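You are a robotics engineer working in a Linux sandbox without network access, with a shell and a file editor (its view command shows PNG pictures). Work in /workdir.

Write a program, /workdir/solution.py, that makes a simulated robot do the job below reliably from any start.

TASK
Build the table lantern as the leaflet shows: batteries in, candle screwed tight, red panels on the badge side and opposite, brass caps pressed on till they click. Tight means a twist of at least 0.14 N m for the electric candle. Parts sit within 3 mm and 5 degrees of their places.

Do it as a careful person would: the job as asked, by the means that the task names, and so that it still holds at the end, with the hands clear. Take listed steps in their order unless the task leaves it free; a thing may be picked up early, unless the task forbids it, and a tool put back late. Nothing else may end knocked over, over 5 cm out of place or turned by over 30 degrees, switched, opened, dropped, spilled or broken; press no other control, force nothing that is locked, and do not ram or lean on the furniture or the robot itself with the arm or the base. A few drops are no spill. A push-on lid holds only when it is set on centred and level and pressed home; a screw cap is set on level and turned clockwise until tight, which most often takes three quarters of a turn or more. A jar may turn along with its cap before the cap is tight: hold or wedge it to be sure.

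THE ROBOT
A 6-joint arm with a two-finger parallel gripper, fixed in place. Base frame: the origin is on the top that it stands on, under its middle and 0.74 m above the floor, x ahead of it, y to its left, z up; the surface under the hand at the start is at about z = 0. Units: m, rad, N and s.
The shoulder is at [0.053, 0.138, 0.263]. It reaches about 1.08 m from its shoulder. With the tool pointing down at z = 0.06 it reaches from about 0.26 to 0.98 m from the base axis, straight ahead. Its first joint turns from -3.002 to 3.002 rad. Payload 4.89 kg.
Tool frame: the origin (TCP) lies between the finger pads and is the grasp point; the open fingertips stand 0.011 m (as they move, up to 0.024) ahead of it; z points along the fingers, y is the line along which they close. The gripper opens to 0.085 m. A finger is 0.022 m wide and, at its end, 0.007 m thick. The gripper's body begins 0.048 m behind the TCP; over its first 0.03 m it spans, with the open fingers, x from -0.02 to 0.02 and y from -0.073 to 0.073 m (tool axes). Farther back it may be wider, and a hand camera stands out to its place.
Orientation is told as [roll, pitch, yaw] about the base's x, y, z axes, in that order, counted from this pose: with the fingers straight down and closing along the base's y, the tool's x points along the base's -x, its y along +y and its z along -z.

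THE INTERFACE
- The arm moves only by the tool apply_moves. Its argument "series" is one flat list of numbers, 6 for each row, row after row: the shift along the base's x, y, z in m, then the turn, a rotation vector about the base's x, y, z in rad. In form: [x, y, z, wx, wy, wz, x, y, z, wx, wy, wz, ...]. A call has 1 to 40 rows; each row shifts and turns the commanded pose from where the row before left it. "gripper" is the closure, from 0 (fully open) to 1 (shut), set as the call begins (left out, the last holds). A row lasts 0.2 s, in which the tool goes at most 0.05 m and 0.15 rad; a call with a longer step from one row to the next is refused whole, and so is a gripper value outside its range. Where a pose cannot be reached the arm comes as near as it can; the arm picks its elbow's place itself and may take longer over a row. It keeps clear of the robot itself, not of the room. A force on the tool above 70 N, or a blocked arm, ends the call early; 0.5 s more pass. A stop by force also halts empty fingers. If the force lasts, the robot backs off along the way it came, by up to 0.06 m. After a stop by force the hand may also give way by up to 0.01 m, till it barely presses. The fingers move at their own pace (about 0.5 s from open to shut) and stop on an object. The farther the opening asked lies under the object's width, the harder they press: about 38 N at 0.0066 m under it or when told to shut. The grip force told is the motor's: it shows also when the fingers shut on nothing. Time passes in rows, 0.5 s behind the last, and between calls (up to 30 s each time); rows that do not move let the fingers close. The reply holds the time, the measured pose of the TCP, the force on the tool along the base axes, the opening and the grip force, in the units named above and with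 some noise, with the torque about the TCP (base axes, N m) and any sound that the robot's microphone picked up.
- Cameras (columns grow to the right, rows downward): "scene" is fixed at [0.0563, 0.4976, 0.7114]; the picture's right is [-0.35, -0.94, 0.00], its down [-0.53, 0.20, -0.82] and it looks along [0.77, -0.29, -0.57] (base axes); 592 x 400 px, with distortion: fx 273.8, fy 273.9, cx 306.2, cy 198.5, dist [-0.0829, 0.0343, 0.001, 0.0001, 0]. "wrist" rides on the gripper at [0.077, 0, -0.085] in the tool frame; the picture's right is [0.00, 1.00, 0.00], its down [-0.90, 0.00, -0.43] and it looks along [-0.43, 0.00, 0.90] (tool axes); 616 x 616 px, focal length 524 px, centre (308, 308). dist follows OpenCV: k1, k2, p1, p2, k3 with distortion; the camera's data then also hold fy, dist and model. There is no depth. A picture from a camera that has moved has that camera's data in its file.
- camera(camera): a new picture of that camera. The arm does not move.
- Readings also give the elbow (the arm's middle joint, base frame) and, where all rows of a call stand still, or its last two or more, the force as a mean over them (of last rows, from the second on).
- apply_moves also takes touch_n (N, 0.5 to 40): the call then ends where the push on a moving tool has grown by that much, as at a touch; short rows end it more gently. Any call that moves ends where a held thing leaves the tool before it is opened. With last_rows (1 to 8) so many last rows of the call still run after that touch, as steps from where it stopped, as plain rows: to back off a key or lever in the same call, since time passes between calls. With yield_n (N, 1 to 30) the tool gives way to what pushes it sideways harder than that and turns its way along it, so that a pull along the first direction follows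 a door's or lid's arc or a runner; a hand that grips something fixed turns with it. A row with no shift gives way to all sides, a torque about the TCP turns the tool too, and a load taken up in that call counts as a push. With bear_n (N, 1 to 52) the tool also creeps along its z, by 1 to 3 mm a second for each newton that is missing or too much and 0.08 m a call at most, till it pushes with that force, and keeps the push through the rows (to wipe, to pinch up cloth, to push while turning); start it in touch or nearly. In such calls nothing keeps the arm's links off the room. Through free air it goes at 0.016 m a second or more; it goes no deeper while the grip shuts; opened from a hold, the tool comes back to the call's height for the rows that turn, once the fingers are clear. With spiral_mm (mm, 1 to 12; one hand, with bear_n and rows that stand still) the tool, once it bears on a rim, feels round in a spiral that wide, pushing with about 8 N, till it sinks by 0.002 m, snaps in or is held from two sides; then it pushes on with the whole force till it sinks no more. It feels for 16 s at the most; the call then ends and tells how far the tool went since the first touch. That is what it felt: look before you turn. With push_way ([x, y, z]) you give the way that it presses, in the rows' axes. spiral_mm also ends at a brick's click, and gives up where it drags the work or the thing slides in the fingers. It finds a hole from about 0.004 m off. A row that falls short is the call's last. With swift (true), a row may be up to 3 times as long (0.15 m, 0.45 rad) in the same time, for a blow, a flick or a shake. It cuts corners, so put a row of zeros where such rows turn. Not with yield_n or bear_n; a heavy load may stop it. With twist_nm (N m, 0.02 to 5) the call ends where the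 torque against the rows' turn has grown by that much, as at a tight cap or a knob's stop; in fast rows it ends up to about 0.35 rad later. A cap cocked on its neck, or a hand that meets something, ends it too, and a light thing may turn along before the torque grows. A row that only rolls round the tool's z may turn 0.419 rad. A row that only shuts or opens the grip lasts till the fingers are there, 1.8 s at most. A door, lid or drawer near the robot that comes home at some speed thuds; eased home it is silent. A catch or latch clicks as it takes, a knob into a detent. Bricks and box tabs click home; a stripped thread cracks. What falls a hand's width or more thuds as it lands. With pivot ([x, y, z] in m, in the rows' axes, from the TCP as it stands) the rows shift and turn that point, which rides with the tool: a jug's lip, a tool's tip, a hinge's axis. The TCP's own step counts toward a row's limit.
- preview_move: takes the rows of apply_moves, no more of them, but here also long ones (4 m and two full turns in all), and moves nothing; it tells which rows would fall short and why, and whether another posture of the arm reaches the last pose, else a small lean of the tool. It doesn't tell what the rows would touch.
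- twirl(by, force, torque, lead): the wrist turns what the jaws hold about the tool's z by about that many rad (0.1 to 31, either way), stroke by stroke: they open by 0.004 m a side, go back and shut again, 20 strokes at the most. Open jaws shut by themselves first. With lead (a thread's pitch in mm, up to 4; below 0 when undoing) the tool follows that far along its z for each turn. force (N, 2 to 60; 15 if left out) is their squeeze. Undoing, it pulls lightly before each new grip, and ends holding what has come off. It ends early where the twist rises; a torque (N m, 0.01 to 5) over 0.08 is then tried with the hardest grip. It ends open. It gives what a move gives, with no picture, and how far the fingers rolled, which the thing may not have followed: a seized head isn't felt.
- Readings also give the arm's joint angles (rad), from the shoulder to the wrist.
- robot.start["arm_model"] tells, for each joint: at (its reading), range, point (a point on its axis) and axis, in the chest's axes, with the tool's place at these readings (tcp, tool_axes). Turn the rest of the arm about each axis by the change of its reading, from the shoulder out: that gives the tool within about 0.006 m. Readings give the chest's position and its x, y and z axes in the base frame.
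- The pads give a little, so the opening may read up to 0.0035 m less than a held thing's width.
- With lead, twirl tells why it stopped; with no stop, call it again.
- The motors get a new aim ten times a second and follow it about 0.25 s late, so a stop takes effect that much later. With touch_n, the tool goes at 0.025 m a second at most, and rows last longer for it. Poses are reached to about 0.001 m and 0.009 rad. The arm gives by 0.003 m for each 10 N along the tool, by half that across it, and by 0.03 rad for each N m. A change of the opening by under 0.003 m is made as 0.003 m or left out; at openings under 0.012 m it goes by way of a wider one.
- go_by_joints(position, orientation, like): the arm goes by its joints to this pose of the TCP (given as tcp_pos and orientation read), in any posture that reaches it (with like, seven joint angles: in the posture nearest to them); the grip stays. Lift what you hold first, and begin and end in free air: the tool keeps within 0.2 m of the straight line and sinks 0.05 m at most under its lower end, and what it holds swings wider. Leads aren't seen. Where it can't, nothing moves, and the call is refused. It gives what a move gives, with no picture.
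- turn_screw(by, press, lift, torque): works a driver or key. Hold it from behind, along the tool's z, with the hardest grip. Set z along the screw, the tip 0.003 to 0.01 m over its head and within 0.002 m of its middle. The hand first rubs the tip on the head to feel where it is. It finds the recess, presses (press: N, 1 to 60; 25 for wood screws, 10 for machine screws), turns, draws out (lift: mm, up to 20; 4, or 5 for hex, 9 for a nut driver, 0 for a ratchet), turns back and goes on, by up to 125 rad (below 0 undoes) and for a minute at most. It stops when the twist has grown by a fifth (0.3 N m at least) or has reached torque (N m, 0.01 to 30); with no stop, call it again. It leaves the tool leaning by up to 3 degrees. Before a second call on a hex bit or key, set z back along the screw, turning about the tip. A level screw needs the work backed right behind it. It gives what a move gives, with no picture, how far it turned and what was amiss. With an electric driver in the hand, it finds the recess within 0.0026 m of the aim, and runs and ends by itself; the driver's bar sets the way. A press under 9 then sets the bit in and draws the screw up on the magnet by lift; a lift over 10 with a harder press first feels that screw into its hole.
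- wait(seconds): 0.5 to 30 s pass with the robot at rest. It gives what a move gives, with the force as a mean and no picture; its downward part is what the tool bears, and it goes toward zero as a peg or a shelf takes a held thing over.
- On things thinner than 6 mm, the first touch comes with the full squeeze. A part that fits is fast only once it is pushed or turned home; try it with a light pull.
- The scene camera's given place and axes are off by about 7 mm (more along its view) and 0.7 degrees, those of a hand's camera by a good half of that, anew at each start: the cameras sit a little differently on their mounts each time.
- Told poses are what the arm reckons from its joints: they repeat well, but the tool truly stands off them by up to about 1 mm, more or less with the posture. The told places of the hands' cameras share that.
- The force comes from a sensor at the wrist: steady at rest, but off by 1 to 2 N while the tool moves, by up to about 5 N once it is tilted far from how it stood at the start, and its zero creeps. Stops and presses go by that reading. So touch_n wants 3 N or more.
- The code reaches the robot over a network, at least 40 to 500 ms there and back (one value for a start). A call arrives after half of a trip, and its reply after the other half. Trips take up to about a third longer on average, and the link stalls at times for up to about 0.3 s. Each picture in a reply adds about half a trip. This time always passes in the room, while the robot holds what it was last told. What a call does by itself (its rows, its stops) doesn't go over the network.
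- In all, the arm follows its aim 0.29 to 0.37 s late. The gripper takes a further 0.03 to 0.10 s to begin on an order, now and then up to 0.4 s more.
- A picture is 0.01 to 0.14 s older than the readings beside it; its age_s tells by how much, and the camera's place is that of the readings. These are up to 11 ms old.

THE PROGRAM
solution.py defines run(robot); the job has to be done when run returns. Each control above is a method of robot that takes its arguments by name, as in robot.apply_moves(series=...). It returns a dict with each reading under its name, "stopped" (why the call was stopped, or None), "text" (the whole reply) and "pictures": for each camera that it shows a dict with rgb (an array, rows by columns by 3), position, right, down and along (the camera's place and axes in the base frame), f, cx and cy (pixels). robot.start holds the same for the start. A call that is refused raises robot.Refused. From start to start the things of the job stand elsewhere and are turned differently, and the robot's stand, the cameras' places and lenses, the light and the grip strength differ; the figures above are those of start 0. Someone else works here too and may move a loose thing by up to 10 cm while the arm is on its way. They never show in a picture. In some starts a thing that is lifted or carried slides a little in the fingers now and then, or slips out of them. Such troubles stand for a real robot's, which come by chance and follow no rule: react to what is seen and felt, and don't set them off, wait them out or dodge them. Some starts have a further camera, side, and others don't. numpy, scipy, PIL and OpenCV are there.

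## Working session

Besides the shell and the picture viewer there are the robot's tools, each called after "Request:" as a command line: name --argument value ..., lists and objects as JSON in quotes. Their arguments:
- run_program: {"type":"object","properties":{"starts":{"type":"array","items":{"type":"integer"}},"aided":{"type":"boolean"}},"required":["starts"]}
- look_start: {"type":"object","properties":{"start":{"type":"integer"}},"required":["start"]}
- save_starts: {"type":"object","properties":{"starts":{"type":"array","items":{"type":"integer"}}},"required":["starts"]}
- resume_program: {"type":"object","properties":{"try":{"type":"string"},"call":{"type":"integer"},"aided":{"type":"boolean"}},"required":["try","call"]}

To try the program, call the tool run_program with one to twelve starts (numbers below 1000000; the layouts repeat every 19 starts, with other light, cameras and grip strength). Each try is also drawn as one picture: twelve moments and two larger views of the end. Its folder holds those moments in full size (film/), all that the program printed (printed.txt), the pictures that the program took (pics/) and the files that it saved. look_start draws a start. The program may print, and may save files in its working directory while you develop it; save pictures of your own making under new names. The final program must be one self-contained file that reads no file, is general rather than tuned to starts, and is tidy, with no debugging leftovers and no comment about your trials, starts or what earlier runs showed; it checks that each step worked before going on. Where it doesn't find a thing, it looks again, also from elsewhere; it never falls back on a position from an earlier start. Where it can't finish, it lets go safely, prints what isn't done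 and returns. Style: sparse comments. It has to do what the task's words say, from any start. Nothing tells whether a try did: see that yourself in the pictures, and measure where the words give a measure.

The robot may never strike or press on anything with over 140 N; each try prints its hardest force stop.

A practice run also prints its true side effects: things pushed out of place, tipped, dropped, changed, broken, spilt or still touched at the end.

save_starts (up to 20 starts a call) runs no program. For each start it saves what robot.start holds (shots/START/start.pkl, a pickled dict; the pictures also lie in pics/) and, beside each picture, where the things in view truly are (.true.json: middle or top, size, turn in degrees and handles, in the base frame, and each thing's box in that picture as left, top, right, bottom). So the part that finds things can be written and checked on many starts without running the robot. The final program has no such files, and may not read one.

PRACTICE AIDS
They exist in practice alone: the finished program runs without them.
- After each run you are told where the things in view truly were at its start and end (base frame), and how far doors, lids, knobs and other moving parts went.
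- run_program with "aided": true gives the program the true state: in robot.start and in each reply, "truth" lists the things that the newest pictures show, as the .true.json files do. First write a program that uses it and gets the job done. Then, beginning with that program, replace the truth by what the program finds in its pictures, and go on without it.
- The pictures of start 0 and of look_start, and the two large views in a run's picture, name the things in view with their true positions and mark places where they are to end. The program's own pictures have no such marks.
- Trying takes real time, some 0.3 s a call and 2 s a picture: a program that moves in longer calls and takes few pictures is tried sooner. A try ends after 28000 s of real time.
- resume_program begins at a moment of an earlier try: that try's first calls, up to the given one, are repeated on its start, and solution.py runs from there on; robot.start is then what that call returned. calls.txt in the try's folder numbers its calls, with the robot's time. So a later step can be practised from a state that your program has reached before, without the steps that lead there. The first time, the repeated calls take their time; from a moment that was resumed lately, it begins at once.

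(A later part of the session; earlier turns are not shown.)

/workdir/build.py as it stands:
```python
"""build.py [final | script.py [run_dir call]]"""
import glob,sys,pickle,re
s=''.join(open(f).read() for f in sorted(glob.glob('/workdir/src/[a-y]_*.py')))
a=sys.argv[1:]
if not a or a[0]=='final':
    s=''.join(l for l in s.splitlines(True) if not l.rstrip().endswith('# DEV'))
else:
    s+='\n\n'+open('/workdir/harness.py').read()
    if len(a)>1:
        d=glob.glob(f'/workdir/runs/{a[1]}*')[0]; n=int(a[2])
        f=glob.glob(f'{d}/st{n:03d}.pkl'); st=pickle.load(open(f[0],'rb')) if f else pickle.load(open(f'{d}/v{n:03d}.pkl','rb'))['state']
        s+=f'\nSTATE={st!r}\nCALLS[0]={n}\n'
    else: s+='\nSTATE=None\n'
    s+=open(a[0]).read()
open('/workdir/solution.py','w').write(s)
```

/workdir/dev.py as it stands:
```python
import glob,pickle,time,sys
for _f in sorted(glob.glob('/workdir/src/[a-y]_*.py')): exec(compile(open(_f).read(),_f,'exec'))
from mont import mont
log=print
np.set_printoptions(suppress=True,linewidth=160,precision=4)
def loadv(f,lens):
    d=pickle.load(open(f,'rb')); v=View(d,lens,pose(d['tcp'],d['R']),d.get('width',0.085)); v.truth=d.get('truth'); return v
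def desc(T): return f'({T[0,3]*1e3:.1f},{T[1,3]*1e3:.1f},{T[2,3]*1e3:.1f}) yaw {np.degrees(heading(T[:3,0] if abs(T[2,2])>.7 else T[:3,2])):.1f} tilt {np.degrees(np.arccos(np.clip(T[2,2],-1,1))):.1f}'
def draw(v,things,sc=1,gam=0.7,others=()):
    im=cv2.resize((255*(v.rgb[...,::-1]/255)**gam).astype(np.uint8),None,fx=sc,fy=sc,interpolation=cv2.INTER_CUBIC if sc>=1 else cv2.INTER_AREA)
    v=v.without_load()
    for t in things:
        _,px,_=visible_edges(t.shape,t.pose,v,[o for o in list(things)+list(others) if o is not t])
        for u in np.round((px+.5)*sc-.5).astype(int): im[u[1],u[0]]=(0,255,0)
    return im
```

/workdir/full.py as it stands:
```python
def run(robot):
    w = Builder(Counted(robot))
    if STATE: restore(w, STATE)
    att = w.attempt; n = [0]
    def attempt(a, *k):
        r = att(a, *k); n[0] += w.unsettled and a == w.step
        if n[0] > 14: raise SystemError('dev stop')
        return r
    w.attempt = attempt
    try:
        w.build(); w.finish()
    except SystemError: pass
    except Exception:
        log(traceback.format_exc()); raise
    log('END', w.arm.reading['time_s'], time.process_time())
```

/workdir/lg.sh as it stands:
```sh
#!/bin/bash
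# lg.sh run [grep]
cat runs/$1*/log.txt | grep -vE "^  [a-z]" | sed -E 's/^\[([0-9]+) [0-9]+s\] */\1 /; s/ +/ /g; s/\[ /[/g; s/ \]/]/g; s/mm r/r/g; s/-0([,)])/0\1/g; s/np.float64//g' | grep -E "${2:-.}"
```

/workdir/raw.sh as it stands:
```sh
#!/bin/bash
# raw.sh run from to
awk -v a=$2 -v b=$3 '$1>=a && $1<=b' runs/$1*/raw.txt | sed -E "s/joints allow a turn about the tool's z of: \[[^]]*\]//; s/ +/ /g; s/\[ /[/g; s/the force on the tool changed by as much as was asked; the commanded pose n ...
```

```bash
cd /workdir && for r in 049 050 051; do echo == $r; ./lg.sh $r "TAKE|confirm|gripped|hold|lower|spiral|DOWN|PRESS|pressed|SETBACK|hint|rival" | cut -c1-100; done
```

```text
== 049
396 TAKE cap (713.2,-196.6,29.5) yaw 81.4 tilt 90.0 0.474 [-0.34 0.79 1.63 2.49 1.93 1.37]
399 confirm d(0.0,0.2,0.1)r(-4,0,0) 0.709 62
401 gripped 0.0179 d(0.1,0.0,-0.3)r(3,-3,4) [-0.8 1.1 1.7] 31.7
405 hold d(0.2,0.3,-0.0)r(0,5,0) 0.712 45
406 lower d(0.4,0.0,1.1)r(-3,5,4) [6.1 -1.8 6.2]
412 PRESS cap 0 1.8
418 pressed True 0.597
419 TAKE cap (684.8,121.0,29.5) yaw 60.0 tilt 90.0 0.52 [0.16 0.89 1.34 1.84 2. 2.34]
422 confirm d(0.0,-2.2,-0.2)r(-19,0,0) 0.766 56
424 gripped 0.0173 d(0.3,-0.8,-0.4)r(3,-1,-1) [-2.5 1. 2.3] 31.7
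429 hold d(-0.1,-0.1,-0.0)r(0,3,0) 0.677 31
430 lower d(0.3,0.3,2.5)r(3,2,-3) [-1.8 0.5 8.7]
436 PRESS cap 0 1.9
442 pressed True 0.497
443 TAKE cap (657.5,0.4,29.5) yaw -88.7 tilt 90.0 0.52 [-0.46 0.69 1.8 2.19 1.07 -2.13]
446 confirm d(0.0,0.2,0.4)r(0,0,0) 0.747 56
448 gripped 0.0179 d(-0.3,-0.2,0.3)r(-3,0,-2) [3.5 -0.7 0.8] 31.9
452 hold d(-0.2,0.2,-0.1)r(0,3,0) 0.717 41
453 lower d(0.6,0.8,0.9)r(-2,5,5) [-2. -0.5 7.6]
459 PRESS cap 0 1.7
465 pressed True 0.601
466 TAKE cap (579.3,-248.8,29.5) yaw -129.1 tilt 90.0 0.421 [-0.7 0.6 1.95 2.55 1.57 -1.59]
469 confirm d(0.0,0.3,-0.1)r(15,0,0) 0.753 66
471 gripped 0.0179 d(-0.3,1.0,-0.5)r(2,0,5) [0.1 0.5 1.2] 32.2
472 DOWN (664.8,101.0,29.5) yaw 60.0 tilt 90.0
474 hold d(0.8,0.2,0.1)r(0,10,0) 0.658 52
477 TAKE cap (664.8,101.0,29.5) yaw 60.0 tilt 90.0 0.564 [0.14 0.84 1.44 1.91 2.01 2.32]
480 confirm d(0.0,0.7,0.4)r(-5,0,0) 0.756 58
482 gripped 0.0173 d(-0.4,-0.7,0.1)r(-1,-3,-1) [-2.5 1.1 2.7] 32.5
486 hold d(0.4,-0.0,0.0)r(0,1,0) 0.595 32
487 lower d(0.4,-0.3,2.4)r(1,6,-3) [5.1 -1.4 7.2]
493 PRESS cap 0 1.8
501 pressed True 0.903
== 050
358 TAKE cap (714.1,-201.2,29.4) yaw 102.7 tilt 90.0 0.474 [-0.37 0.77 1.74 2.72 1.88 0.95]
361 confirm d(0.0,0.3,0.4)r(26,0,0) 0.758 62
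363 gripped 0.018 d(0.1,-0.2,-0.3)r(2,1,-3) [-0.4 -0.6 1.] 36.7
367 hold d(-0.2,-0.5,-0.0)r(0,2,0) 0.724 46
368 lower d(0.3,0.1,1.3)r(1,0,-4) [0.6 0.2 5.3]
374 PRESS cap 0 2
381 pressed True 0.898
382 TAKE cap (681.0,164.8,29.4) yaw 30.0 tilt 90.0 0.528 [0.12 0.86 1.34 1.86 1.72 2.76]
385 confirm d(0.0,1.8,0.2)r(-2,0,0) 0.713 62
387 gripped 0 d(0.4,-0.9,-0.3)r(-5,-1,-4) [0. 0. 1.1] 29.6
389 SETBACK the fingers missed the cap
398 hint cap (643.6,248.2,29.4) yaw -125.0 tilt 90.0 0.584 -> 0.679 ['(643.8,248.5,29.4) yaw -125.1 
398 TAKE cap (643.8,248.5,29.4) yaw -125.1 tilt 90.0 0.5 [0.05 0.65 2.02 2.91 1.28 -0.87]
401 confirm d(0.0,-0.1,0.2)r(7,0,0) 0.671 62
403 gripped 0.0177 d(-0.4,0.1,-0.1)r(0,-1,-1) [0.1 -0.6 0.9] 36.8
407 hold d(-0.0,0.3,0.0)r(0,10,0) 0.686 46
408 lower d(0.6,-0.1,1.8)r(0,6,-4) [-0.4 -0.1 5.9]
414 PRESS cap 0 2.2
420 pressed True 0.799
421 TAKE cap (650.5,87.6,29.4) yaw 82.8 tilt 90.0 0.503 [0.09 0.7 1.76 2.38 1.93 1.81]
424 confirm d(0.0,-0.2,-0.2)r(-7,0,0) 0.71 62
426 gripped 0.018 d(0.4,1.0,-0.3)r(-3,5,-1) [-0.5 -0.3 1.2] 36.6
430 hold d(0.1,0.2,0.0)r(0,6,0) 0.758 47
431 lower d(0.1,-0.7,1.1)r(-2,2,-3) [-0.8 -0.4 4.2]
437 PRESS cap 0 2.1
445 pressed True 0.898
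446 TAKE cap (584.2,73.2,29.4) yaw 165.2 tilt 90.0 0.573 [-0.06 0.69 2.41 3.67 1.68 0.17]
449 confirm d(0.0,-0.1,0.5)r(-12,0,0) 0.784 58
451 gripped 0.018 d(-0.0,-0.5,0.1)r(-4,-3,-4) [-0.4 -1.3 0.4] 36.7
455 hold d(0.4,-0.4,0.0)r(0,-4,0) 0.661 43
456 lower d(0.2,0.3,2.1)r(1,4,-3) [-0.1 0.1 5.]
462 PRESS cap 0 2.3
468 pressed True 0.792
== 051
364 TAKE cap (779.2,-209.7,28.7) yaw 121.3 tilt 90.0 0.52 [-0.33 0.88 1.68 3.02 1.92 0.61]
367 confirm d(0.0,-0.3,0.6)r(-18,0,0) 0.706 60
369 gripped 0.0181 d(-0.8,1.2,0.8)r(1,1,-4) [1.2 -0.3 0.8] 36.3
373 hold d(-0.3,-1.1,0.0)r(1,2,0) 0.602 40
374 lower d(0.1,1.0,2.1)r(2,4,-1) [1. 0.3 4.2]
380 PRESS cap 0 2.2
386 pressed True 0.889
387 TAKE cap (741.0,124.8,28.7) yaw 30.0 tilt 90.0 0.484 [0.06 0.96 1.14 1.77 1.73 2.7]
390 confirm d(0.0,-2.3,-0.4)r(-1,0,0) 0.687 62
392 gripped 0.0173 d(-0.5,0.4,-0.6)r(1,1,-5) [0.7 0. 0.6] 37.3
396 hold d(0.6,-0.7,0.0)r(0,0,0) 0.493 45
397 lower d(0.0,0.0,2.3)r(1,3,2) [2. -0.4 4.1]
403 PRESS cap 0 2.2
410 pressed True 0.7
411 TAKE cap (660.0,-120.1,28.7) yaw -144.1 tilt 90.0 0.494 [-0.59 0.63 2.03 2.8 1.22 -1.19]
414 confirm d(0.0,-0.9,0.7)r(-36,0,0) 0.671 62
416 gripped 0.0181 d(-0.1,-0.6,-0.3)r(1,4,-4) [0.6 0.7 -0.4] 36.6
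420 hold d(-0.5,-0.4,-0.0)r(0,3,0) 0.617 48
421 lower d(-0.8,0.4,1.6)r(2,5,1) [1.5 -0.6 5.]
427 PRESS cap 0 2.2
433 pressed True 0.778
434 TAKE cap (461.0,164.8,28.7) yaw 30.0 tilt 90.0 0.582 [0.16 0.51 2.04 2.2 1.7 2.8]
438 confirm d(0.0,3.6,-1.3)r(1,0,0) 0.68 62
440 gripped 0.0173 d(-0.1,0.9,-0.7)r(2,1,-2) [0. -0.6 2.6] 37.4
445 hold d(0.5,-0.2,0.1)r(0,11,0) 0.547 35
446 lower d(0.0,-0.3,1.7)r(-3,4,3) [2. -0.2 8.3]
452 PRESS cap 0 1.9
458 pressed True 1.09
```

```bash
cd /workdir && python3 sv.py 050 385 385:250,250,130 -o; ./raw.sh 050 383 389; ./lg.sh 048_start154 "TAKE cap|DOWN|SETBACK|hint cap" | cut -c1-140;  ./lg.sh 048_start154 | grep -B3 "missed"; ./lg.sh 048_start154 | grep -B5 -A4 "does not show"
```

```text
383 2 [0. 0. 0. ] {'gripper': 0.6} t 1051.1 [608.4 -376.3 287.2] [0.003,0.002,-1.638] F [-0.4,-0.5,0.0] M [0.08,-0.07,-0.01] w 0.0341 0.0| mean force: [-0.44,-0.5,0.07] 
384 23 [108.14 561.69 -178.53 -352.87 286.96 -932. ] {} t 1057.0 [716.3 185.1 109.2] [0.003,-0.372,-2.618] F [-0.5,0.2,1.0] M [0.02,-0.07,0.04] w 0.0341 0.1| 
386 17 [-19.25 -13.28 -60.74 0.32 0.04 -2.59] {'touch_n': 6} t 1062.0 [697.1 172.9 48.4] [0.003,-0.372,-2.616] F [-0.2,-0.2,1.1] M [0.08,-0.06,0.0] w 0.0341 0.1| 
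387 2 [0. 0. 0. ] {'gripper': 1.0} t 1063.6 [697. 172.9 48.4] [0.003,-0.372,-2.616] F [0.0,0.0,1.1] M [0.06,-0.03,-0.01] w 0.0 29.6| mean force: [-0.08,-0.03,1.14] 
388 2 [0. 0. 0. ] {'gripper': 0.5988235294117648} t 1065.2 [697. 172.9 48.4] [0.003,-0.372,-2.616] F [-0.1,-0.2,1.3] M [0.08,-0.06,0.0] w 0.0341 0.0| mean force: [-0.05,-0.07,1.13] 
389 7 [20.43 11.73 60.58 ] {} t 1067.6 [717.4 184.6 109.8] [0.003,-0.372,-2.616] F [-0.4,-0.2,0.5] M [0.04,-0.06,-0.01] w 0.0341 0.1| 
50 hint cap (714.1,-201.2,29.4) yaw 104.4 tilt 90.0 0.638 -> 0.616 ['(714.1,-201.2,29.4) yaw 102.7 tilt 90.0']
54 hint cap (552.5,-405.0,29.4) yaw -162.5 tilt 90.0 0.59 -> 0.633 ['(552.4,-404.9,29.4) yaw -162.8 tilt 90.0']
58 hint cap (650.2,87.9,29.4) yaw 81.5 tilt 90.0 0.506 -> 0.606 ['(650.5,87.6,29.4) yaw 82.8 tilt 90.0']
64 TAKE cap (552.4,-404.9,29.4) yaw -162.8 tilt 90.0 0.65 [-0.79 0.76 1.59 2.2 1.86 -1.07]
70 DOWN (681.0,164.8,29.4) yaw 30.0 tilt 90.0
145 SETBACK the lantern does not show where it was
358 TAKE cap (714.1,-201.2,29.4) yaw 102.7 tilt 90.0 0.814 [-0.48 0.76 1.61 2.38 1.57 0.87]
382 TAKE cap (681.0,164.8,29.4) yaw 30.0 tilt 90.0 1 [0.16 1.14 0.83 1.24 1.82 2.87]
389 SETBACK the fingers missed the cap
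398 hint cap (639.5,238.7,20.4) yaw 0.0 tilt 0.0 0.378 -> 0.651 ['(643.6,248.5,29.4) yaw -125.2 tilt 90.0']
398 TAKE cap (643.6,248.5,29.4) yaw -125.2 tilt 90.0 0.859 [-0.1 0.79 2.18 3.41 0.92 -0.9]
421 TAKE cap (650.5,87.6,29.4) yaw 82.8 tilt 90.0 0.859 [0.23 0.83 1.61 2.11 2.28 2.05]
447 TAKE cap (584.2,73.2,29.4) yaw 165.2 tilt 90.0 0.859 [-0.03 0.87 2.44 4.07 1.73 0.16]
382 TAKE cap (681.0,164.8,29.4) yaw 30.0 tilt 90.0 1 [0.16 1.14 0.83 1.24 1.82 2.87]
385 confirm d(0.0,2.1,0.4)r(16,0,0) 0.774 52
387 gripped 0 d(-1.1,0.1,0.1)r(-3,-1,-5) [0.2 0.2 1.5] 29.9
389 SETBACK the fingers missed the cap
138 hold d(0.2,-0.2,0.1)r(0,-2,1) 0.548 124
138 lantern d(0.2,-0.1,0.0)r(0,0,-1) 0.887 66
139 lower d(-1.0,-0.5,12.7)r(4,-3,4) [0.1 0.4 1.2]
140 spiral d(-5.0,8.1,-0.7)r(-4,20,-28) [-7.3 1.4 7.7]
145 lantern d(3.7,0.2,-0.0)r(0,0,12) 0.257 335
145 SETBACK the lantern does not show where it was
147 find lantern (684.2,-346.4,20.4) yaw -113.9 tilt 0.0 0.838 353
149 find lantern (684.4,-346.5,20.4) yaw -113.9 tilt 0.0 0.792 705
152 lantern d(-0.2,0.5,0.1)r(0,0,0) 0.774 338
154 gripped 0.0468 d(0.2,0.0,-1.2)r(2,-3,2) [0. -0.6 0.8] 36.8
```

View /workdir/v/a.png

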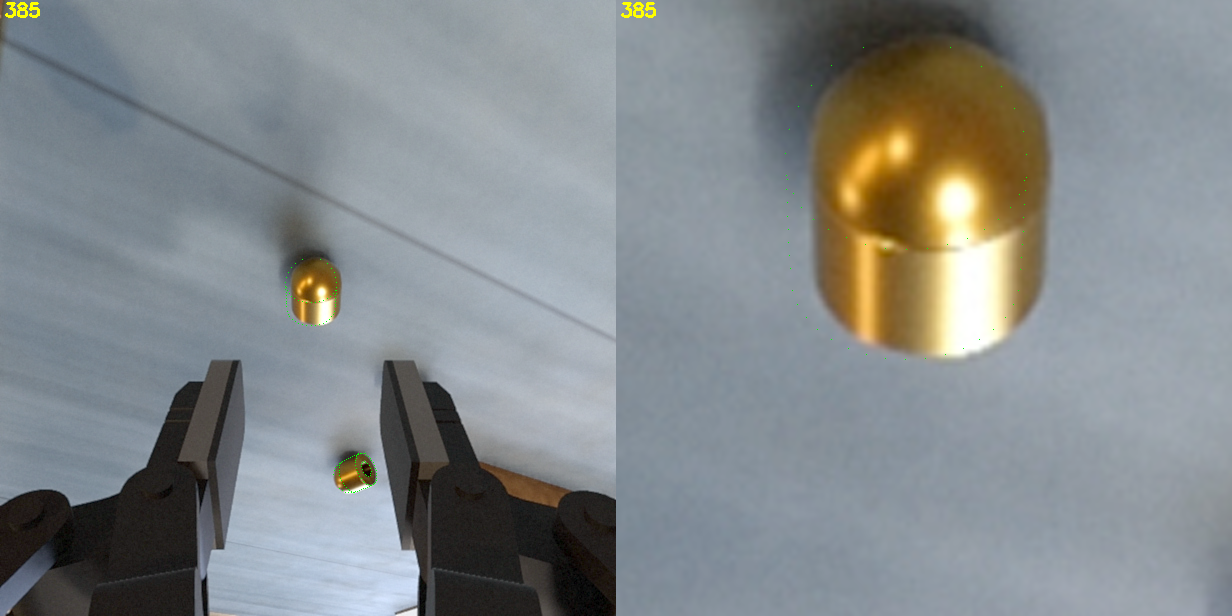

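```bash
cd /workdir && python3 build.py full.py
```

```text
(no output)
```

Request:
run_program --starts '[171,172,173,174,175,176]' --aided true

```text
start 171: the program ran to its end; ended at 1230 s after 475 calls; force stops 0; side effects: none; picture: runs/052_start171/film.png
truly, at the start (base frame, m): lantern base middle [0.537, 0.071, 0.028], turned 45.0 degrees; lantern battery middle [0.58, -0.055, 0.025], turned 46.0 degrees; lantern battery middle [0.49, 0.206, 0.025], turned -169.0 degrees; grooved post middle [0.596, 0.256, 0.102], turned 45.0 degrees; grooved post middle [0.635, 0.295, 0.102], turned 135.0 degrees; grooved post middle [0.674, 0.334, 0.102], turned 45.0 degrees; grooved post middle [0.712, 0.373, 0.102], turned -45.0 degrees; red paper panel middle [0.258, -0.138, 0.06], turned 135.0 degrees; lattice strip middle [0.377, -0.253, 0.023], turned 135.0 degrees; blue paper panel middle [0.297, -0.099, 0.06], turned 135.0 degrees; lattice strip middle [0.415, -0.214, 0.023], turned 135.0 degrees; red paper panel middle [0.336, -0.06, 0.06], turned 135.0 degrees; lattice strip middle [0.454, -0.175, 0.023], turned 135.0 degrees; blue paper panel middle [0.378, -0.018, 0.06], turned 135.0 degrees; lattice strip middle [0.493, -0.136, 0.023], turned 135.0 degrees; lantern top frame middle [0.852, 0.232, 0.025], turned -147.0 degrees
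truly, at the end (base frame, m): lantern base middle [0.537, 0.072, 0.028], turned 44.0 degrees; lantern battery middle [0.543, 0.077, 0.061], turned 89.0 degrees; lantern battery middle [0.531, 0.066, 0.06], turned -124.0 degrees; grooved post middle [0.455, 0.073, 0.111], turned -46.0 degrees; grooved post middle [0.536, -0.011, 0.111], turned 45.0 degrees; grooved post middle [0.538, 0.154, 0.111], turned -136.0 degrees; grooved post middle [0.619, 0.071, 0.111], turned 135.0 degrees; red paper panel middle [0.497, 0.113, 0.091], turned -136.0 degrees; lattice strip middle [0.496, 0.031, 0.166], turned -46.0 degrees; blue paper panel middle [0.496, 0.031, 0.091], turned -46.0 degrees; lattice strip middle [0.497, 0.113, 0.166], turned -136.0 degrees; red paper panel middle [0.578, 0.03, 0.091], turned 44.0 degrees; lattice strip middle [0.578, 0.03, 0.166], turned 44.0 degrees; blue paper panel middle [0.579, 0.112, 0.091], turned 134.0 degrees; lattice strip middle [0.579, 0.112, 0.166], turned 135.0 degrees; lantern top frame middle [0.537, 0.072, 0.21], turned 44.0 degrees
the lantern is built

start 172: the program ran to its end; ended at 1307 s after 512 calls; force stops 0; side effects: none; picture: runs/052_start172/film.png
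truly, at the start (base frame, m): lantern base middle [0.68, -0.32, 0.048], turned 90.0 degrees; lantern battery middle [0.893, 0.029, 0.045], turned -117.0 degrees; lantern battery middle [0.862, -0.25, 0.045], turned 68.0 degrees; grooved post middle [0.59, -0.148, 0.122], turned 90.0 degrees; grooved post middle [0.59, -0.092, 0.122], turned 180.0 degrees; grooved post middle [0.59, -0.038, 0.122], turned 90.0 degrees; grooved post middle [0.59, 0.017, 0.122], turned 0.0 degrees; red paper panel middle [0.63, -0.665, 0.08], turned 180.0 degrees; lattice strip middle [0.795, -0.662, 0.043], turned 180.0 degrees; blue paper panel middle [0.63, -0.61, 0.08], turned -180.0 degrees; lattice strip middle [0.795, -0.607, 0.043], turned 180.0 degrees; red paper panel middle [0.63, -0.555, 0.08], turned 180.0 degrees; lattice strip middle [0.795, -0.552, 0.043], turned 180.0 degrees; blue paper panel middle [0.63, -0.495, 0.08], turned -180.0 degrees; lattice strip middle [0.795, -0.497, 0.043], turned 180.0 degrees; lantern top frame middle [0.754, 0.057, 0.045], turned 38.0 degrees
truly, at the end (base frame, m): lantern base middle [0.68, -0.32, 0.048], turned 90.0 degrees; lantern battery middle [0.68, -0.328, 0.08], turned -27.0 degrees; lantern battery middle [0.68, -0.312, 0.08], turned -141.0 degrees; grooved post middle [0.738, -0.378, 0.131], turned 90.0 degrees; grooved post middle [0.738, -0.262, 0.131], turned 180.0 degrees; grooved post middle [0.622, -0.378, 0.131], turned 0.0 degrees; grooved post middle [0.621, -0.261, 0.131], turned -90.0 degrees; red paper panel middle [0.738, -0.32, 0.111], turned 90.0 degrees; lattice strip middle [0.621, -0.32, 0.186], turned -90.0 degrees; blue paper panel middle [0.68, -0.378, 0.111], turned 0.0 degrees; lattice strip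 middle [0.738, -0.32, 0.186], turned 90.0 degrees; red paper panel middle [0.621, -0.32, 0.111], turned -90.0 degrees; lattice strip middle [0.68, -0.378, 0.186], turned -1.0 degrees; blue paper panel middle [0.679, -0.262, 0.111], turned 180.0 degrees; lattice strip middle [0.679, -0.262, 0.186], turned 180.0 degrees; lantern top frame middle [0.68, -0.32, 0.23], turned 90.0 degrees
setback: stopped in row 12: the held thing left the tool; the commanded pose is now the measured one
setback: the battery slipped out of the fingers
the lantern is built

start 173: the program ran to its end; ended at 1177 s after 504 calls; force stops 0; side effects: none; picture: runs/052_start173/film.png
truly, at the start (base frame, m): lantern base middle [0.694, -0.346, 0.048], turned -115.0 degrees; lantern battery middle [0.67, -0.207, 0.045], turned 152.0 degrees; lantern battery middle [0.805, -0.176, 0.045], turned -50.0 degrees; grooved post middle [0.59, -0.148, 0.122], turned 90.0 degrees; grooved post middle [0.59, -0.092, 0.122], turned 180.0 degrees; grooved post middle [0.59, -0.038, 0.122], turned 90.0 degrees; grooved post middle [0.59, 0.017, 0.122], turned 0.0 degrees; red paper panel middle [0.63, -0.665, 0.08], turned 180.0 degrees; lattice strip middle [0.795, -0.662, 0.043], turned 180.0 degrees; blue paper panel middle [0.63, -0.61, 0.08], turned -180.0 degrees; lattice strip middle [0.795, -0.607, 0.043], turned 180.0 degrees; red paper panel middle [0.63, -0.555, 0.08], turned 180.0 degrees; lattice strip middle [0.795, -0.552, 0.043], turned 180.0 degrees; blue paper panel middle [0.63, -0.495, 0.08], turned -180.0 degrees; lattice strip middle [0.795, -0.497, 0.043], turned 180.0 degrees; lantern top frame middle [0.811, 0.104, 0.045], turned 74.0 degrees
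truly, at the end (base frame, m): lantern base middle [0.694, -0.346, 0.048], turned -115.0 degrees; grooved post middle [0.723, -0.423, 0.131], turned 65.0 degrees; grooved post middle [0.771, -0.318, 0.131], turned 156.0 degrees; grooved post middle [0.617, -0.374, 0.131], turned -25.0 degrees; grooved post middle [0.666, -0.268, 0.131], turned -115.0 degrees; red paper panel middle [0.747, -0.371, 0.111], turned 65.0 degrees; lattice strip middle [0.642, -0.321, 0.186], turned -115.0 degrees; blue paper panel middle [0.67, -0.399, 0.111], turned -25.0 degrees; lattice strip middle [0.747, -0.37, 0.186], turned 65.0 degrees; red paper panel middle [0.642, -0.322, 0.111], turned -115.0 degrees; lattice strip middle [0.67, -0.399, 0.186], turned -25.0 degrees; blue paper panel middle [0.719, -0.293, 0.111], turned -25.0 degrees; lattice strip middle [0.719, -0.293, 0.186], turned 155.0 degrees; lantern top frame middle [0.694, -0.346, 0.23], turned 65.0 degrees; electric candle middle [0.694, -0.346, 0.103], turned 59.0 degrees; corner cap middle [0.771, -0.317, 0.228], turned 94.0 degrees
setback: the strip does not go into its seat
the lantern is built

start 174: the program ran to its end; ended at 1141 s after 474 calls; force stops 0; side effects: none; picture: runs/052_start174/film.png
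truly, at the start (base frame, m): lantern base middle [0.66, -0.329, 0.048], turned 171.0 degrees; lantern battery middle [0.545, -0.209, 0.045], turned 152.0 degrees; lantern battery middle [0.847, -0.224, 0.045], turned -47.0 degrees; grooved post middle [0.59, -0.148, 0.122], turned 90.0 degrees; grooved post middle [0.59, -0.092, 0.122], turned 180.0 degrees; grooved post middle [0.59, -0.038, 0.122], turned 90.0 degrees; grooved post middle [0.59, 0.017, 0.122], turned 0.0 degrees; red paper panel middle [0.63, -0.665, 0.08], turned 180.0 degrees; lattice strip middle [0.795, -0.663, 0.043], turned 180.0 degrees; blue paper panel middle [0.63, -0.61, 0.08], turned -180.0 degrees; lattice strip middle [0.795, -0.608, 0.043], turned 180.0 degrees; red paper panel middle [0.63, -0.555, 0.08], turned 180.0 degrees; lattice strip middle [0.795, -0.553, 0.043], turned 180.0 degrees; blue paper panel middle [0.63, -0.495, 0.08], turned -180.0 degrees; lattice strip middle [0.795, -0.498, 0.043], turned 180.0 degrees; lantern top frame middle [0.764, -0.026, 0.045], turned 97.0 degrees
truly, at the end (base frame, m): lantern base middle [0.661, -0.327, 0.048], turned 171.0 degrees; grooved post middle [0.709, -0.393, 0.131], turned 81.0 degrees; grooved post middle [0.727, -0.279, 0.131], turned 171.0 degrees; grooved post middle [0.594, -0.375, 0.131], turned -9.0 degrees; grooved post middle [0.612, -0.261, 0.131], turned -99.0 degrees; red paper panel middle [0.652, -0.384, 0.111], turned -9.0 degrees; lattice strip middle [0.603, -0.318, 0.186], turned -99.0 degrees; blue paper panel middle [0.718, -0.336, 0.111], turned 81.0 degrees; lattice strip middle [0.718, -0.336, 0.186], turned 81.0 degrees; red paper panel middle [0.67, -0.27, 0.111], turned 171.0 degrees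; blue paper panel middle [0.603, -0.318, 0.111], turned -99.0 degrees; lattice strip middle [0.67, -0.27, 0.186], turned 171.0 degrees; lantern top frame middle [0.661, -0.327, 0.23], turned 171.0 degrees; electric candle middle [0.661, -0.327, 0.103], turned 16.0 degrees; corner cap middle [0.709, -0.393, 0.228], turned -98.0 degrees; corner cap middle [0.727, -0.279, 0.228], turned 109.0 degrees
setback: the fingers missed the cap
the lantern is built

start 175: the program ran to its end; ended at 1319 s after 525 calls; force stops 0; side effects: none; picture: runs/052_start175/film.png
truly, at the start (base frame, m): lantern base middle [0.826, -0.351, 0.048], turned -171.0 degrees; lantern battery middle [0.561, -0.338, 0.045], turned 63.0 degrees; lantern battery middle [0.786, -0.14, 0.045], turned 116.0 degrees; grooved post middle [0.59, -0.148, 0.122], turned 90.0 degrees; grooved post middle [0.59, -0.092, 0.122], turned 180.0 degrees; grooved post middle [0.59, -0.038, 0.122], turned 90.0 degrees; grooved post middle [0.59, 0.017, 0.122], turned 0.0 degrees; red paper panel middle [0.63, -0.665, 0.08], turned 180.0 degrees; lattice strip middle [0.795, -0.662, 0.043], turned 180.0 degrees; blue paper panel middle [0.63, -0.61, 0.08], turned -180.0 degrees; lattice strip middle [0.795, -0.607, 0.043], turned 180.0 degrees; red paper panel middle [0.63, -0.555, 0.08], turned 180.0 degrees; lattice strip middle [0.795, -0.552, 0.043], turned 180.0 degrees; blue paper panel middle [0.63, -0.495, 0.08], turned -180.0 degrees; lattice strip middle [0.795, -0.497, 0.043], turned 180.0 degrees; lantern top frame middle [0.782, 0.033, 0.045], turned 77.0 degrees
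truly, at the end (base frame, m): lantern base middle [0.826, -0.351, 0.048], turned -171.0 degrees; lantern battery middle [0.818, -0.353, 0.08], turned -107.0 degrees; lantern battery middle [0.834, -0.35, 0.081], turned -57.0 degrees; grooved post middle [0.874, -0.285, 0.131], turned -171.0 degrees; grooved post middle [0.777, -0.418, 0.131], turned 9.0 degrees; grooved post middle [0.759, -0.303, 0.131], turned -81.0 degrees; grooved post middle [0.892, -0.399, 0.131], turned 99.0 degrees; red paper panel middle [0.834, -0.408, 0.111], turned -171.0 degrees; lattice strip middle [0.816, -0.294, 0.186], turned -171.0 degrees; blue paper panel middle [0.768, -0.36, 0.111], turned -81.0 degrees; lattice strip middle [0.768, -0.36, 0.186], turned -81.0 degrees; red paper panel middle [0.816, -0.294, 0.111], turned -171.0 degrees; lattice strip middle [0.883, -0.342, 0.186], turned 99.0 degrees; blue paper panel middle [0.883, -0.342, 0.111], turned -81.0 degrees; lattice strip middle [0.834, -0.408, 0.186], turned -171.0 degrees; lantern top frame middle [0.825, -0.352, 0.23], turned 9.0 degrees
setback: the fingers missed the leaflet
the lantern is built

start 176: the program ran to its end; ended at 1198 s after 615 calls; force stops 0; side effects: an lattice1 on the floor; picture: runs/052_start176/film.png
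truly, at the start (base frame, m): lantern base middle [0.613, -0.31, 0.048], turned -173.0 degrees; lantern battery middle [0.796, -0.224, 0.045], turned 29.0 degrees; lantern battery middle [0.878, -0.162, 0.045], turned 173.0 degrees; grooved post middle [0.59, -0.148, 0.122], turned 90.0 degrees; grooved post middle [0.59, -0.092, 0.122], turned 180.0 degrees; grooved post middle [0.59, -0.038, 0.122], turned 90.0 degrees; grooved post middle [0.59, 0.017, 0.122], turned 0.0 degrees; red paper panel middle [0.63, -0.665, 0.08], turned 180.0 degrees; lattice strip middle [0.795, -0.663, 0.043], turned 180.0 degrees; blue paper panel middle [0.63, -0.61, 0.08], turned -180.0 degrees; lattice strip middle [0.795, -0.608, 0.043], turned 180.0 degrees; red paper panel middle [0.63, -0.555, 0.08], turned 180.0 degrees; lattice strip middle [0.795, -0.553, 0.043], turned 180.0 degrees; blue paper panel middle [0.63, -0.495, 0.08], turned -180.0 degrees; lattice strip middle [0.795, -0.498, 0.043], turned 180.0 degrees; lantern top frame middle [0.79, 0.117, 0.045], turned -105.0 degrees
truly, at the end (base frame, m): lantern base middle [0.613, -0.309, 0.048], turned -173.0 degrees; grooved post middle [0.678, -0.36, 0.131], turned 97.0 degrees; grooved post middle [0.664, -0.245, 0.131], turned -173.0 degrees; grooved post middle [0.563, -0.374, 0.131], turned 8.0 degrees; grooved post middle [0.548, -0.259, 0.131], turned -84.0 degrees; red paper panel middle [0.621, -0.367, 0.111], turned 7.0 degrees; lattice strip middle [0.795, -0.663, 0.043], turned 180.0 degrees; blue paper panel middle [0.671, -0.302, 0.111], turned 97.0 degrees; red paper panel middle [0.606, -0.252, 0.111], turned -173.0 degrees; lattice strip middle [0.795, -0.553, 0.043], turned 180.0 degrees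; blue paper panel middle [0.555, -0.317, 0.111], turned -83.0 degrees; lattice strip middle [0.795, -0.498, 0.043], turned 180.0 degrees; lantern top frame middle [0.79, 0.117, 0.045], turned -105.0 degrees; electric candle middle [0.613, -0.309, 0.103], turned -91.0 degrees; corner cap middle [0.678, -0.44, 0.029], turned 145.0 degrees; corner cap middle [0.645, -0.141, 0.029], turned 28.0 degrees
setback: stopped in row 30: the held thing left the tool; the commanded pose is now the measured one
setback: the strip slipped out of the fingers
setback: the strip is not home
setback: a strip is not to be found
setback: a strip is not to be found
setback: a strip is not to be found
setback: a strip is not to be found
setback: the strip is not home
setback: a strip is not to be found
setback: a strip is not to be found
setback: a strip is not to be found
setback: a strip is not to be found
setback: a strip is not to be found
setback: a strip is not to be found
setback: a strip is not to be found
setback: a strip is not to be found
```

```bash
cd /workdir && ./lg.sh 052_start176 | grep -B6 -A16 "held thing left" | cut -c1-150; echo; ./lg.sh 052_start173 | grep -B24 -A14 "does not go" | cut -c1-130; echo; ./lg.sh 052_start175 | grep -B4 -A6 "missed the leaf" | cut -c1-150
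```

```text
263 lower d(0.0,-0.9,135.6)r(-2,2,3) [-0.1 0. 0.2]
264 lower d(0.3,-0.5,-0.5)r(-2,0,3) [0.6 0.5 1.3]
266 TAKE strip (794.0,-608.7,23.4) yaw 179.9 tilt 1.5 0.427 [-0.91 1.23 0.71 2.21 1.27 2.27]
269 confirm d(-0.2,0.2,-0.1)r(-1,0,0) 0.916 90
271 gripped 0.0052 d(0.0,0.0,-0.1)r(1,2,-1) [-1.4 2.4 0.5] 40.9
272 PUT 14 [-0.54 0.49 1.7 2.45 1.88 -2.28]
273 SETBACK stopped in row 30: the held thing left the tool; the commanded pose is now the measured one
273 SETBACK the strip slipped out of the fingers
278 slots [(0.19, 108), (0.0, 0), (0.0, 0), (0.05, 16), (0.08, 58)]
278 search strip []
280 slots [(0.15, 116), (0.0, 0), (0.0, 0), (0.05, 16), (0.1, 78)]
280 search strip []
282 slots [(0.26, 217), (0.0, 0), (0.0, 0), (0.44, 118), (0.07, 106)]
282 search strip []
303 slots [(0.26, 331), (0.28, 136), (0.57, 146), (0.22, 267), (0.07, 225)]
303 search strip ['(555.5,-316.6,166.4) yaw -82.9 tilt 0.0']
306 lantern d(0.5,0.0,-0.4)r(0,0,0) 0.613 566
307 PRESS strip 0 -6.8
307 pressed False -6.8
308 SETBACK the strip is not home
313 slots [(0.0, 0), (0.4, 133), (0.1, 127), (0.06, 105), (0.12, 29)]
313 search strip []
315 slots [(0.11, 39), (0.17, 158), (0.19, 188), (0.05, 159), (0.1, 37)]

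324 TRUE [6.4 -2.9 -7.] tilt 11
324 hold d(1.2,-0.1,-0.1)r(0,26,2) 0.563 109
324 lantern d(0.1,0.1,0.1)r(0,0,0) 0.692 625
325 lower d(-1.6,0.4,60.5)r(9,34,-10) [-0.5 0.1 1.]
326 spiral d(4.6,1.9,51.8)r(3,5,-5) [-1.2 0.7 1.7]
328 TRUE [8. -3.3 -5.6] tilt 21
328 hold d(1.2,0.1,0.1)r(0,-14,2) 0.341 108
328 SLID d(-0.2,-0.1,-1.7)r(0,-244,-3) 0.483 60
328 lantern d(-0.2,0.1,0.2)r(0,0,3) 0.557 536
330 TRUE [7. -2.1 -6.3] tilt 20
330 hold d(-0.1,0.1,0.0)r(0,-6,-2) 0.481 60
330 lantern d(0.2,0.1,0.1)r(0,0,-2) 0.668 546
332 TRUE [6.9 -2.6 -6.3] tilt 19
332 hold d(-0.9,-0.0,0.0)r(0,-4,1) 0.435 53
332 SLID d(-0.0,-0.2,6.7)r(1,-116,-4) 0.538 60
332 lantern d(-0.1,-0.0,0.2)r(0,0,0) 0.675 556
333 lower d(8.9,1.8,51.9)r(0,-177,7) [-0.2 -0.3 0.9]
334 spiral d(11.9,1.9,47.5)r(-2,-193,28) [-0.7 0. 7.8]
335 DOWN (794.9,-553.4,23.9) yaw -179.9 tilt 0.0
338 TRUE [-7.1 -1. 0.2] tilt 6
338 hold d(0.0,0.4,-0.0)r(-1,-3,3) 0.649 51
338 rack d(0.8,-0.0,-0.1)r(0,0,-2) 0.908 215
339 lower d(0.5,0.4,5.5)r(-2,-4,-2) [-0.5 1.7 2.6]
344 racked d(2.3,-0.2,0.3)r(3,0,-2) 0.449 198
344 SETBACK the strip does not go into its seat
349 slots [(0.34, 216), (0.52, 225), (0.5, 206), (0.0, 0), (0.0, 0)]
349 search strip ['(785.8,-554.1,28.8) yaw -179.9 tilt 5.9']
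349 TAKE strip (785.8,-554.1,28.8) yaw -179.9 tilt 5.9 0.201 [-0.82 1.25 0.54 1.86 1.5 -0.82]
352 confirm d(0.1,-0.1,0.3)r(0,-1,1) 0.93 114
354 gripped 0.0048 d(0.7,0.5,0.1)r(-3,-4,3) [-1.9 3. 1.8] 40.8
355 PUT 14 [-0.62 0.54 1.56 2.3 1.53 -0.18]
358 true [-0. 0.2 0.3] tilt 0
358 hold d(-0.2,-1.0,-0.1)r(-1,0,0) 0.609 107
358 lantern d(0.0,0.1,0.1)r(0,0,-2) 0.719 670
359 lower d(0.7,0.5,23.9)r(1,0,7) [-0.4 0.6 1.3]
360 lower d(0.6,0.4,-0.3)r(1,0,7) [-0.3 0.3 2.4]
362 SLIDE leaflet (492.3,-372.4,19.9) yaw 85.7 tilt 0.0 (432.5,-367.9,19.9) yaw 99.4 tilt 0.0
366 gripped 0.0028 d(-0.7,-1.4,0.0)r(-1,1,-1) [-1.6 2. 3.3] 39.8
367 slid (432.9,-365.9,19.9) yaw 99.2 tilt 0.0 [0.1 3.2 3.7]

370 lantern d(0.3,0.7,0.1)r(0,0,4) 0.653 519
371 lower d(1.2,-2.2,22.6)r(-2,-2,4) [-1.1 -0.6 -0.2]
372 lower d(1.1,-2.2,-0.3)r(0,5,3) [-0.6 -1.2 0.8]
374 SLIDE leaflet (555.2,-183.3,19.7) yaw 97.6 tilt 0.0 (475.8,-199.7,19.7) yaw 103.4 tilt 0.0
378 SETBACK the fingers missed the leaflet
389 leaflet []
393 leaflet []
399 leaflet [('(554.8,-183.6,21.2) yaw 97.6 tilt 0.0', 0.76, 425), ('(565.0,-258.1,22.4) yaw 97.7 tilt 0.0', 0.58, 372), ('(572.5,-313.4,22.7) yaw 97.
399 SLIDE leaflet (554.8,-183.6,19.7) yaw 97.6 tilt 0.0 (475.8,-199.7,19.7) yaw 103.4 tilt 0.0
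403 gripped 0.0029 d(0.1,-0.4,-0.8)r(2,1,3) [-0.1 -0.2 -0.1] 27.2
404 slid (478.3,-199.5,19.7) yaw 103.4 tilt 0.0 [0.3 0.6 -0.1]
```

```bash
cd /workdir && ./raw.sh 052_start176 272 276; ./raw.sh 052_start175 375 378; ./raw.sh 052_start175 401 403; ls runs/052_start176/film | head -20; grep -h "left the tool" runs/04[3-9]*/raw.txt runs/05*/raw.txt | sed -E 's/^([0-9]+) apply ([0-9]+) .* t ([0-9.]+) (\[[^]]*\]).*stopped in row ([0-9]+).*/\1 rows \2 at \5 \4/' | sed 's/  */ /g'
```

```text
272 6 [0. 0.78 29.99 ] {} t 642.5 [786.9 -607. 97.4] [0.03,0.402,-3.129] F [-1.6,1.1,0.0] M [-0.13,-0.21,-0.04] w 0.0048 40.7| 
273 40 [-102.7 293.97 201.33 -1293.14 1145.22 4283.67] {} t 649.6 [748.2 -404.3 307. ] [-0.253,-0.12,0.066] F [-0.4,0.9,0.1] M [-0.1,-0.07,0.01] w 0.0 35.4 stopped in row 30: the held thing left the tool; the commanded pose is now the measured one | heard: thud,thud stopped in row 30: the held thing left the tool; the commanded pose is now the measured one
274 2 [0. 0. 0. ] {'gripper': 0.0} t 651.2 [748.4 -404.2 306.7] [-0.253,-0.12,0.066] F [-0.1,0.5,0.4] M [-0.03,-0.02,0.01] w 0.0852 0.1| mean force: [-0.24,0.75,0.22] 
275 13 [7.34 -87.83 -28.53 150.26 321.64 1490.06] {} t 654.7 [755.7 -492.2 278.1] [0.0,0.002,1.56] F [0.2,0.6,0.2] M [-0.06,0.03,0.02] w 0.0852 0.0| 
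375 2 [0. 0. 0. ] {'gripper': 0.6823529411764706} t 976.8 [769.5 -388.9 256.2] [0.0,0.398,-1.405] F [-0.9,-0.6,-0.8] M [0.14,-0.11,-0.09] w 0.0266 0.1| mean force: [-0.96,-0.67,-0.76] 
376 15 [-394.48 166.96 84.39 -113.32 -540.9 -109.21] {} t 980.9 [375. -221.9 340.2] [0.534,0.175,-1.339] F [0.4,-0.1,0.0] M [0.04,0.03,0.01] w 0.0266 0.0| 
377 16 [29.92 17.02 -54.93 -0.05 0.02 0.03] {'touch_n': 6} t 985.0 [404.3 -205.3 286.3] [0.534,0.175,-1.339] F [0.0,-0.2,0.5] M [0.01,0.02,0.0] w 0.0266 0.0| 
378 7 [-29.88 -16.99 55.17 ] {} t 987.3 [374.6 -221.9 341.5] [0.534,0.175,-1.339] F [0.1,0.3,-0.5] M [0.0,-0.02,-0.04] w 0.0266 0.0| 
401 12 [-79.49 -162.39 -79.27 187.16 -545.09 -1334.93] {} t 1031.5 [376.5 -221.2 340.4] [0.532,0.174,-1.343] F [0.2,0.1,-0.1] M [0.0,0.03,0.0] w 0.0266 0.1| 
402 16 [29.84 17.05 -55.14 -0.11 -0.07 0.61] {'touch_n': 6} t 1035.6 [405.5 -204. 286.2] [0.53,0.175,-1.34] F [0.2,-0.2,0.1] M [0.01,0.03,0.02] w 0.0266 0.1| 
403 2 [0. 0. 0. ] {'gripper': 1.0} t 1037.1 [405.4 -204. 286. ] [0.53,0.175,-1.34] F [-0.1,-0.2,-0.1] M [0.01,0.03,0.05] w 0.0029 27.2| mean force: [-0.31,-0.28,0.2] 
00_0s.png
01_25s.png
02_118s.png
03_155s.png
04_217s.png
05_273s.png
06_384s.png
07_481s.png
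08_666s.png
09_826s.png
10_1089s.png
11_1198s.png
430 rows 40 at 19 [ 657.8 -298.9 314.2]
75 rows 35 at 6 [ 658.3 -241.5 260.3]
184 rows 7 at 7 [ 630. -537.6 168.6]
492 rows 17 at 11 [ 708.8 -398.4 300.4]
259 rows 6 at 6 [571.3 -43. 105.5]
479 rows 6 at 6 [693.2 169.1 74.8]
513 rows 29 at 8 [ 767.9 -207.2 370.9]
509 rows 40 at 12 [715.6 -18.7 245.9]
536 rows 40 at 22 [ 731.5 -109.4 257.1]
357 rows 32 at 5 [683. 39.5 237.2]
418 rows 30 at 5 [ 694.6 -451.7 259.2]
445 rows 23 at 6 [677.5 123.4 227.9]
371 rows 24 at 15 [ 678.7 -355.1 339.8]
453 rows 28 at 17 [648.6 -34.9 66.3]
469 rows 16 at 7 [660. 7.7 72.4]
345 rows 19 at 7 [ 705.4 -574.4 263.2]
471 rows 27 at 10 [ 633.8 -253.9 365.5]
580 rows 30 at 19 [ 681.4 -289.2 377. ]
287 rows 7 at 7 [ 629.4 -490.4 169.9]
380 rows 38 at 1 [ 612.7 -560.2 134.8]
434 rows 30 at 4 [440.1 175.4 199.6]
348 rows 19 at 4 [805.8 91.3 244.9]
203 rows 21 at 4 [539.6 17.6 310.6]
215 rows 40 at 25 [472.8 59.9 454.3]
363 rows 18 at 4 [ 736.8 -649.1 195.1]
73 rows 26 at 4 [ 875.3 -345.8 221.9]
426 rows 7 at 7 [529.6 63. 76.6]
442 rows 32 at 11 [ 680. -107.2 70.2]
492 rows 27 at 20 [ 753.4 -236.3 278.9]
93 rows 19 at 12 [ 750.3 -313.4 184.2]
273 rows 40 at 30 [ 748.2 -404.3 307. ]
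```

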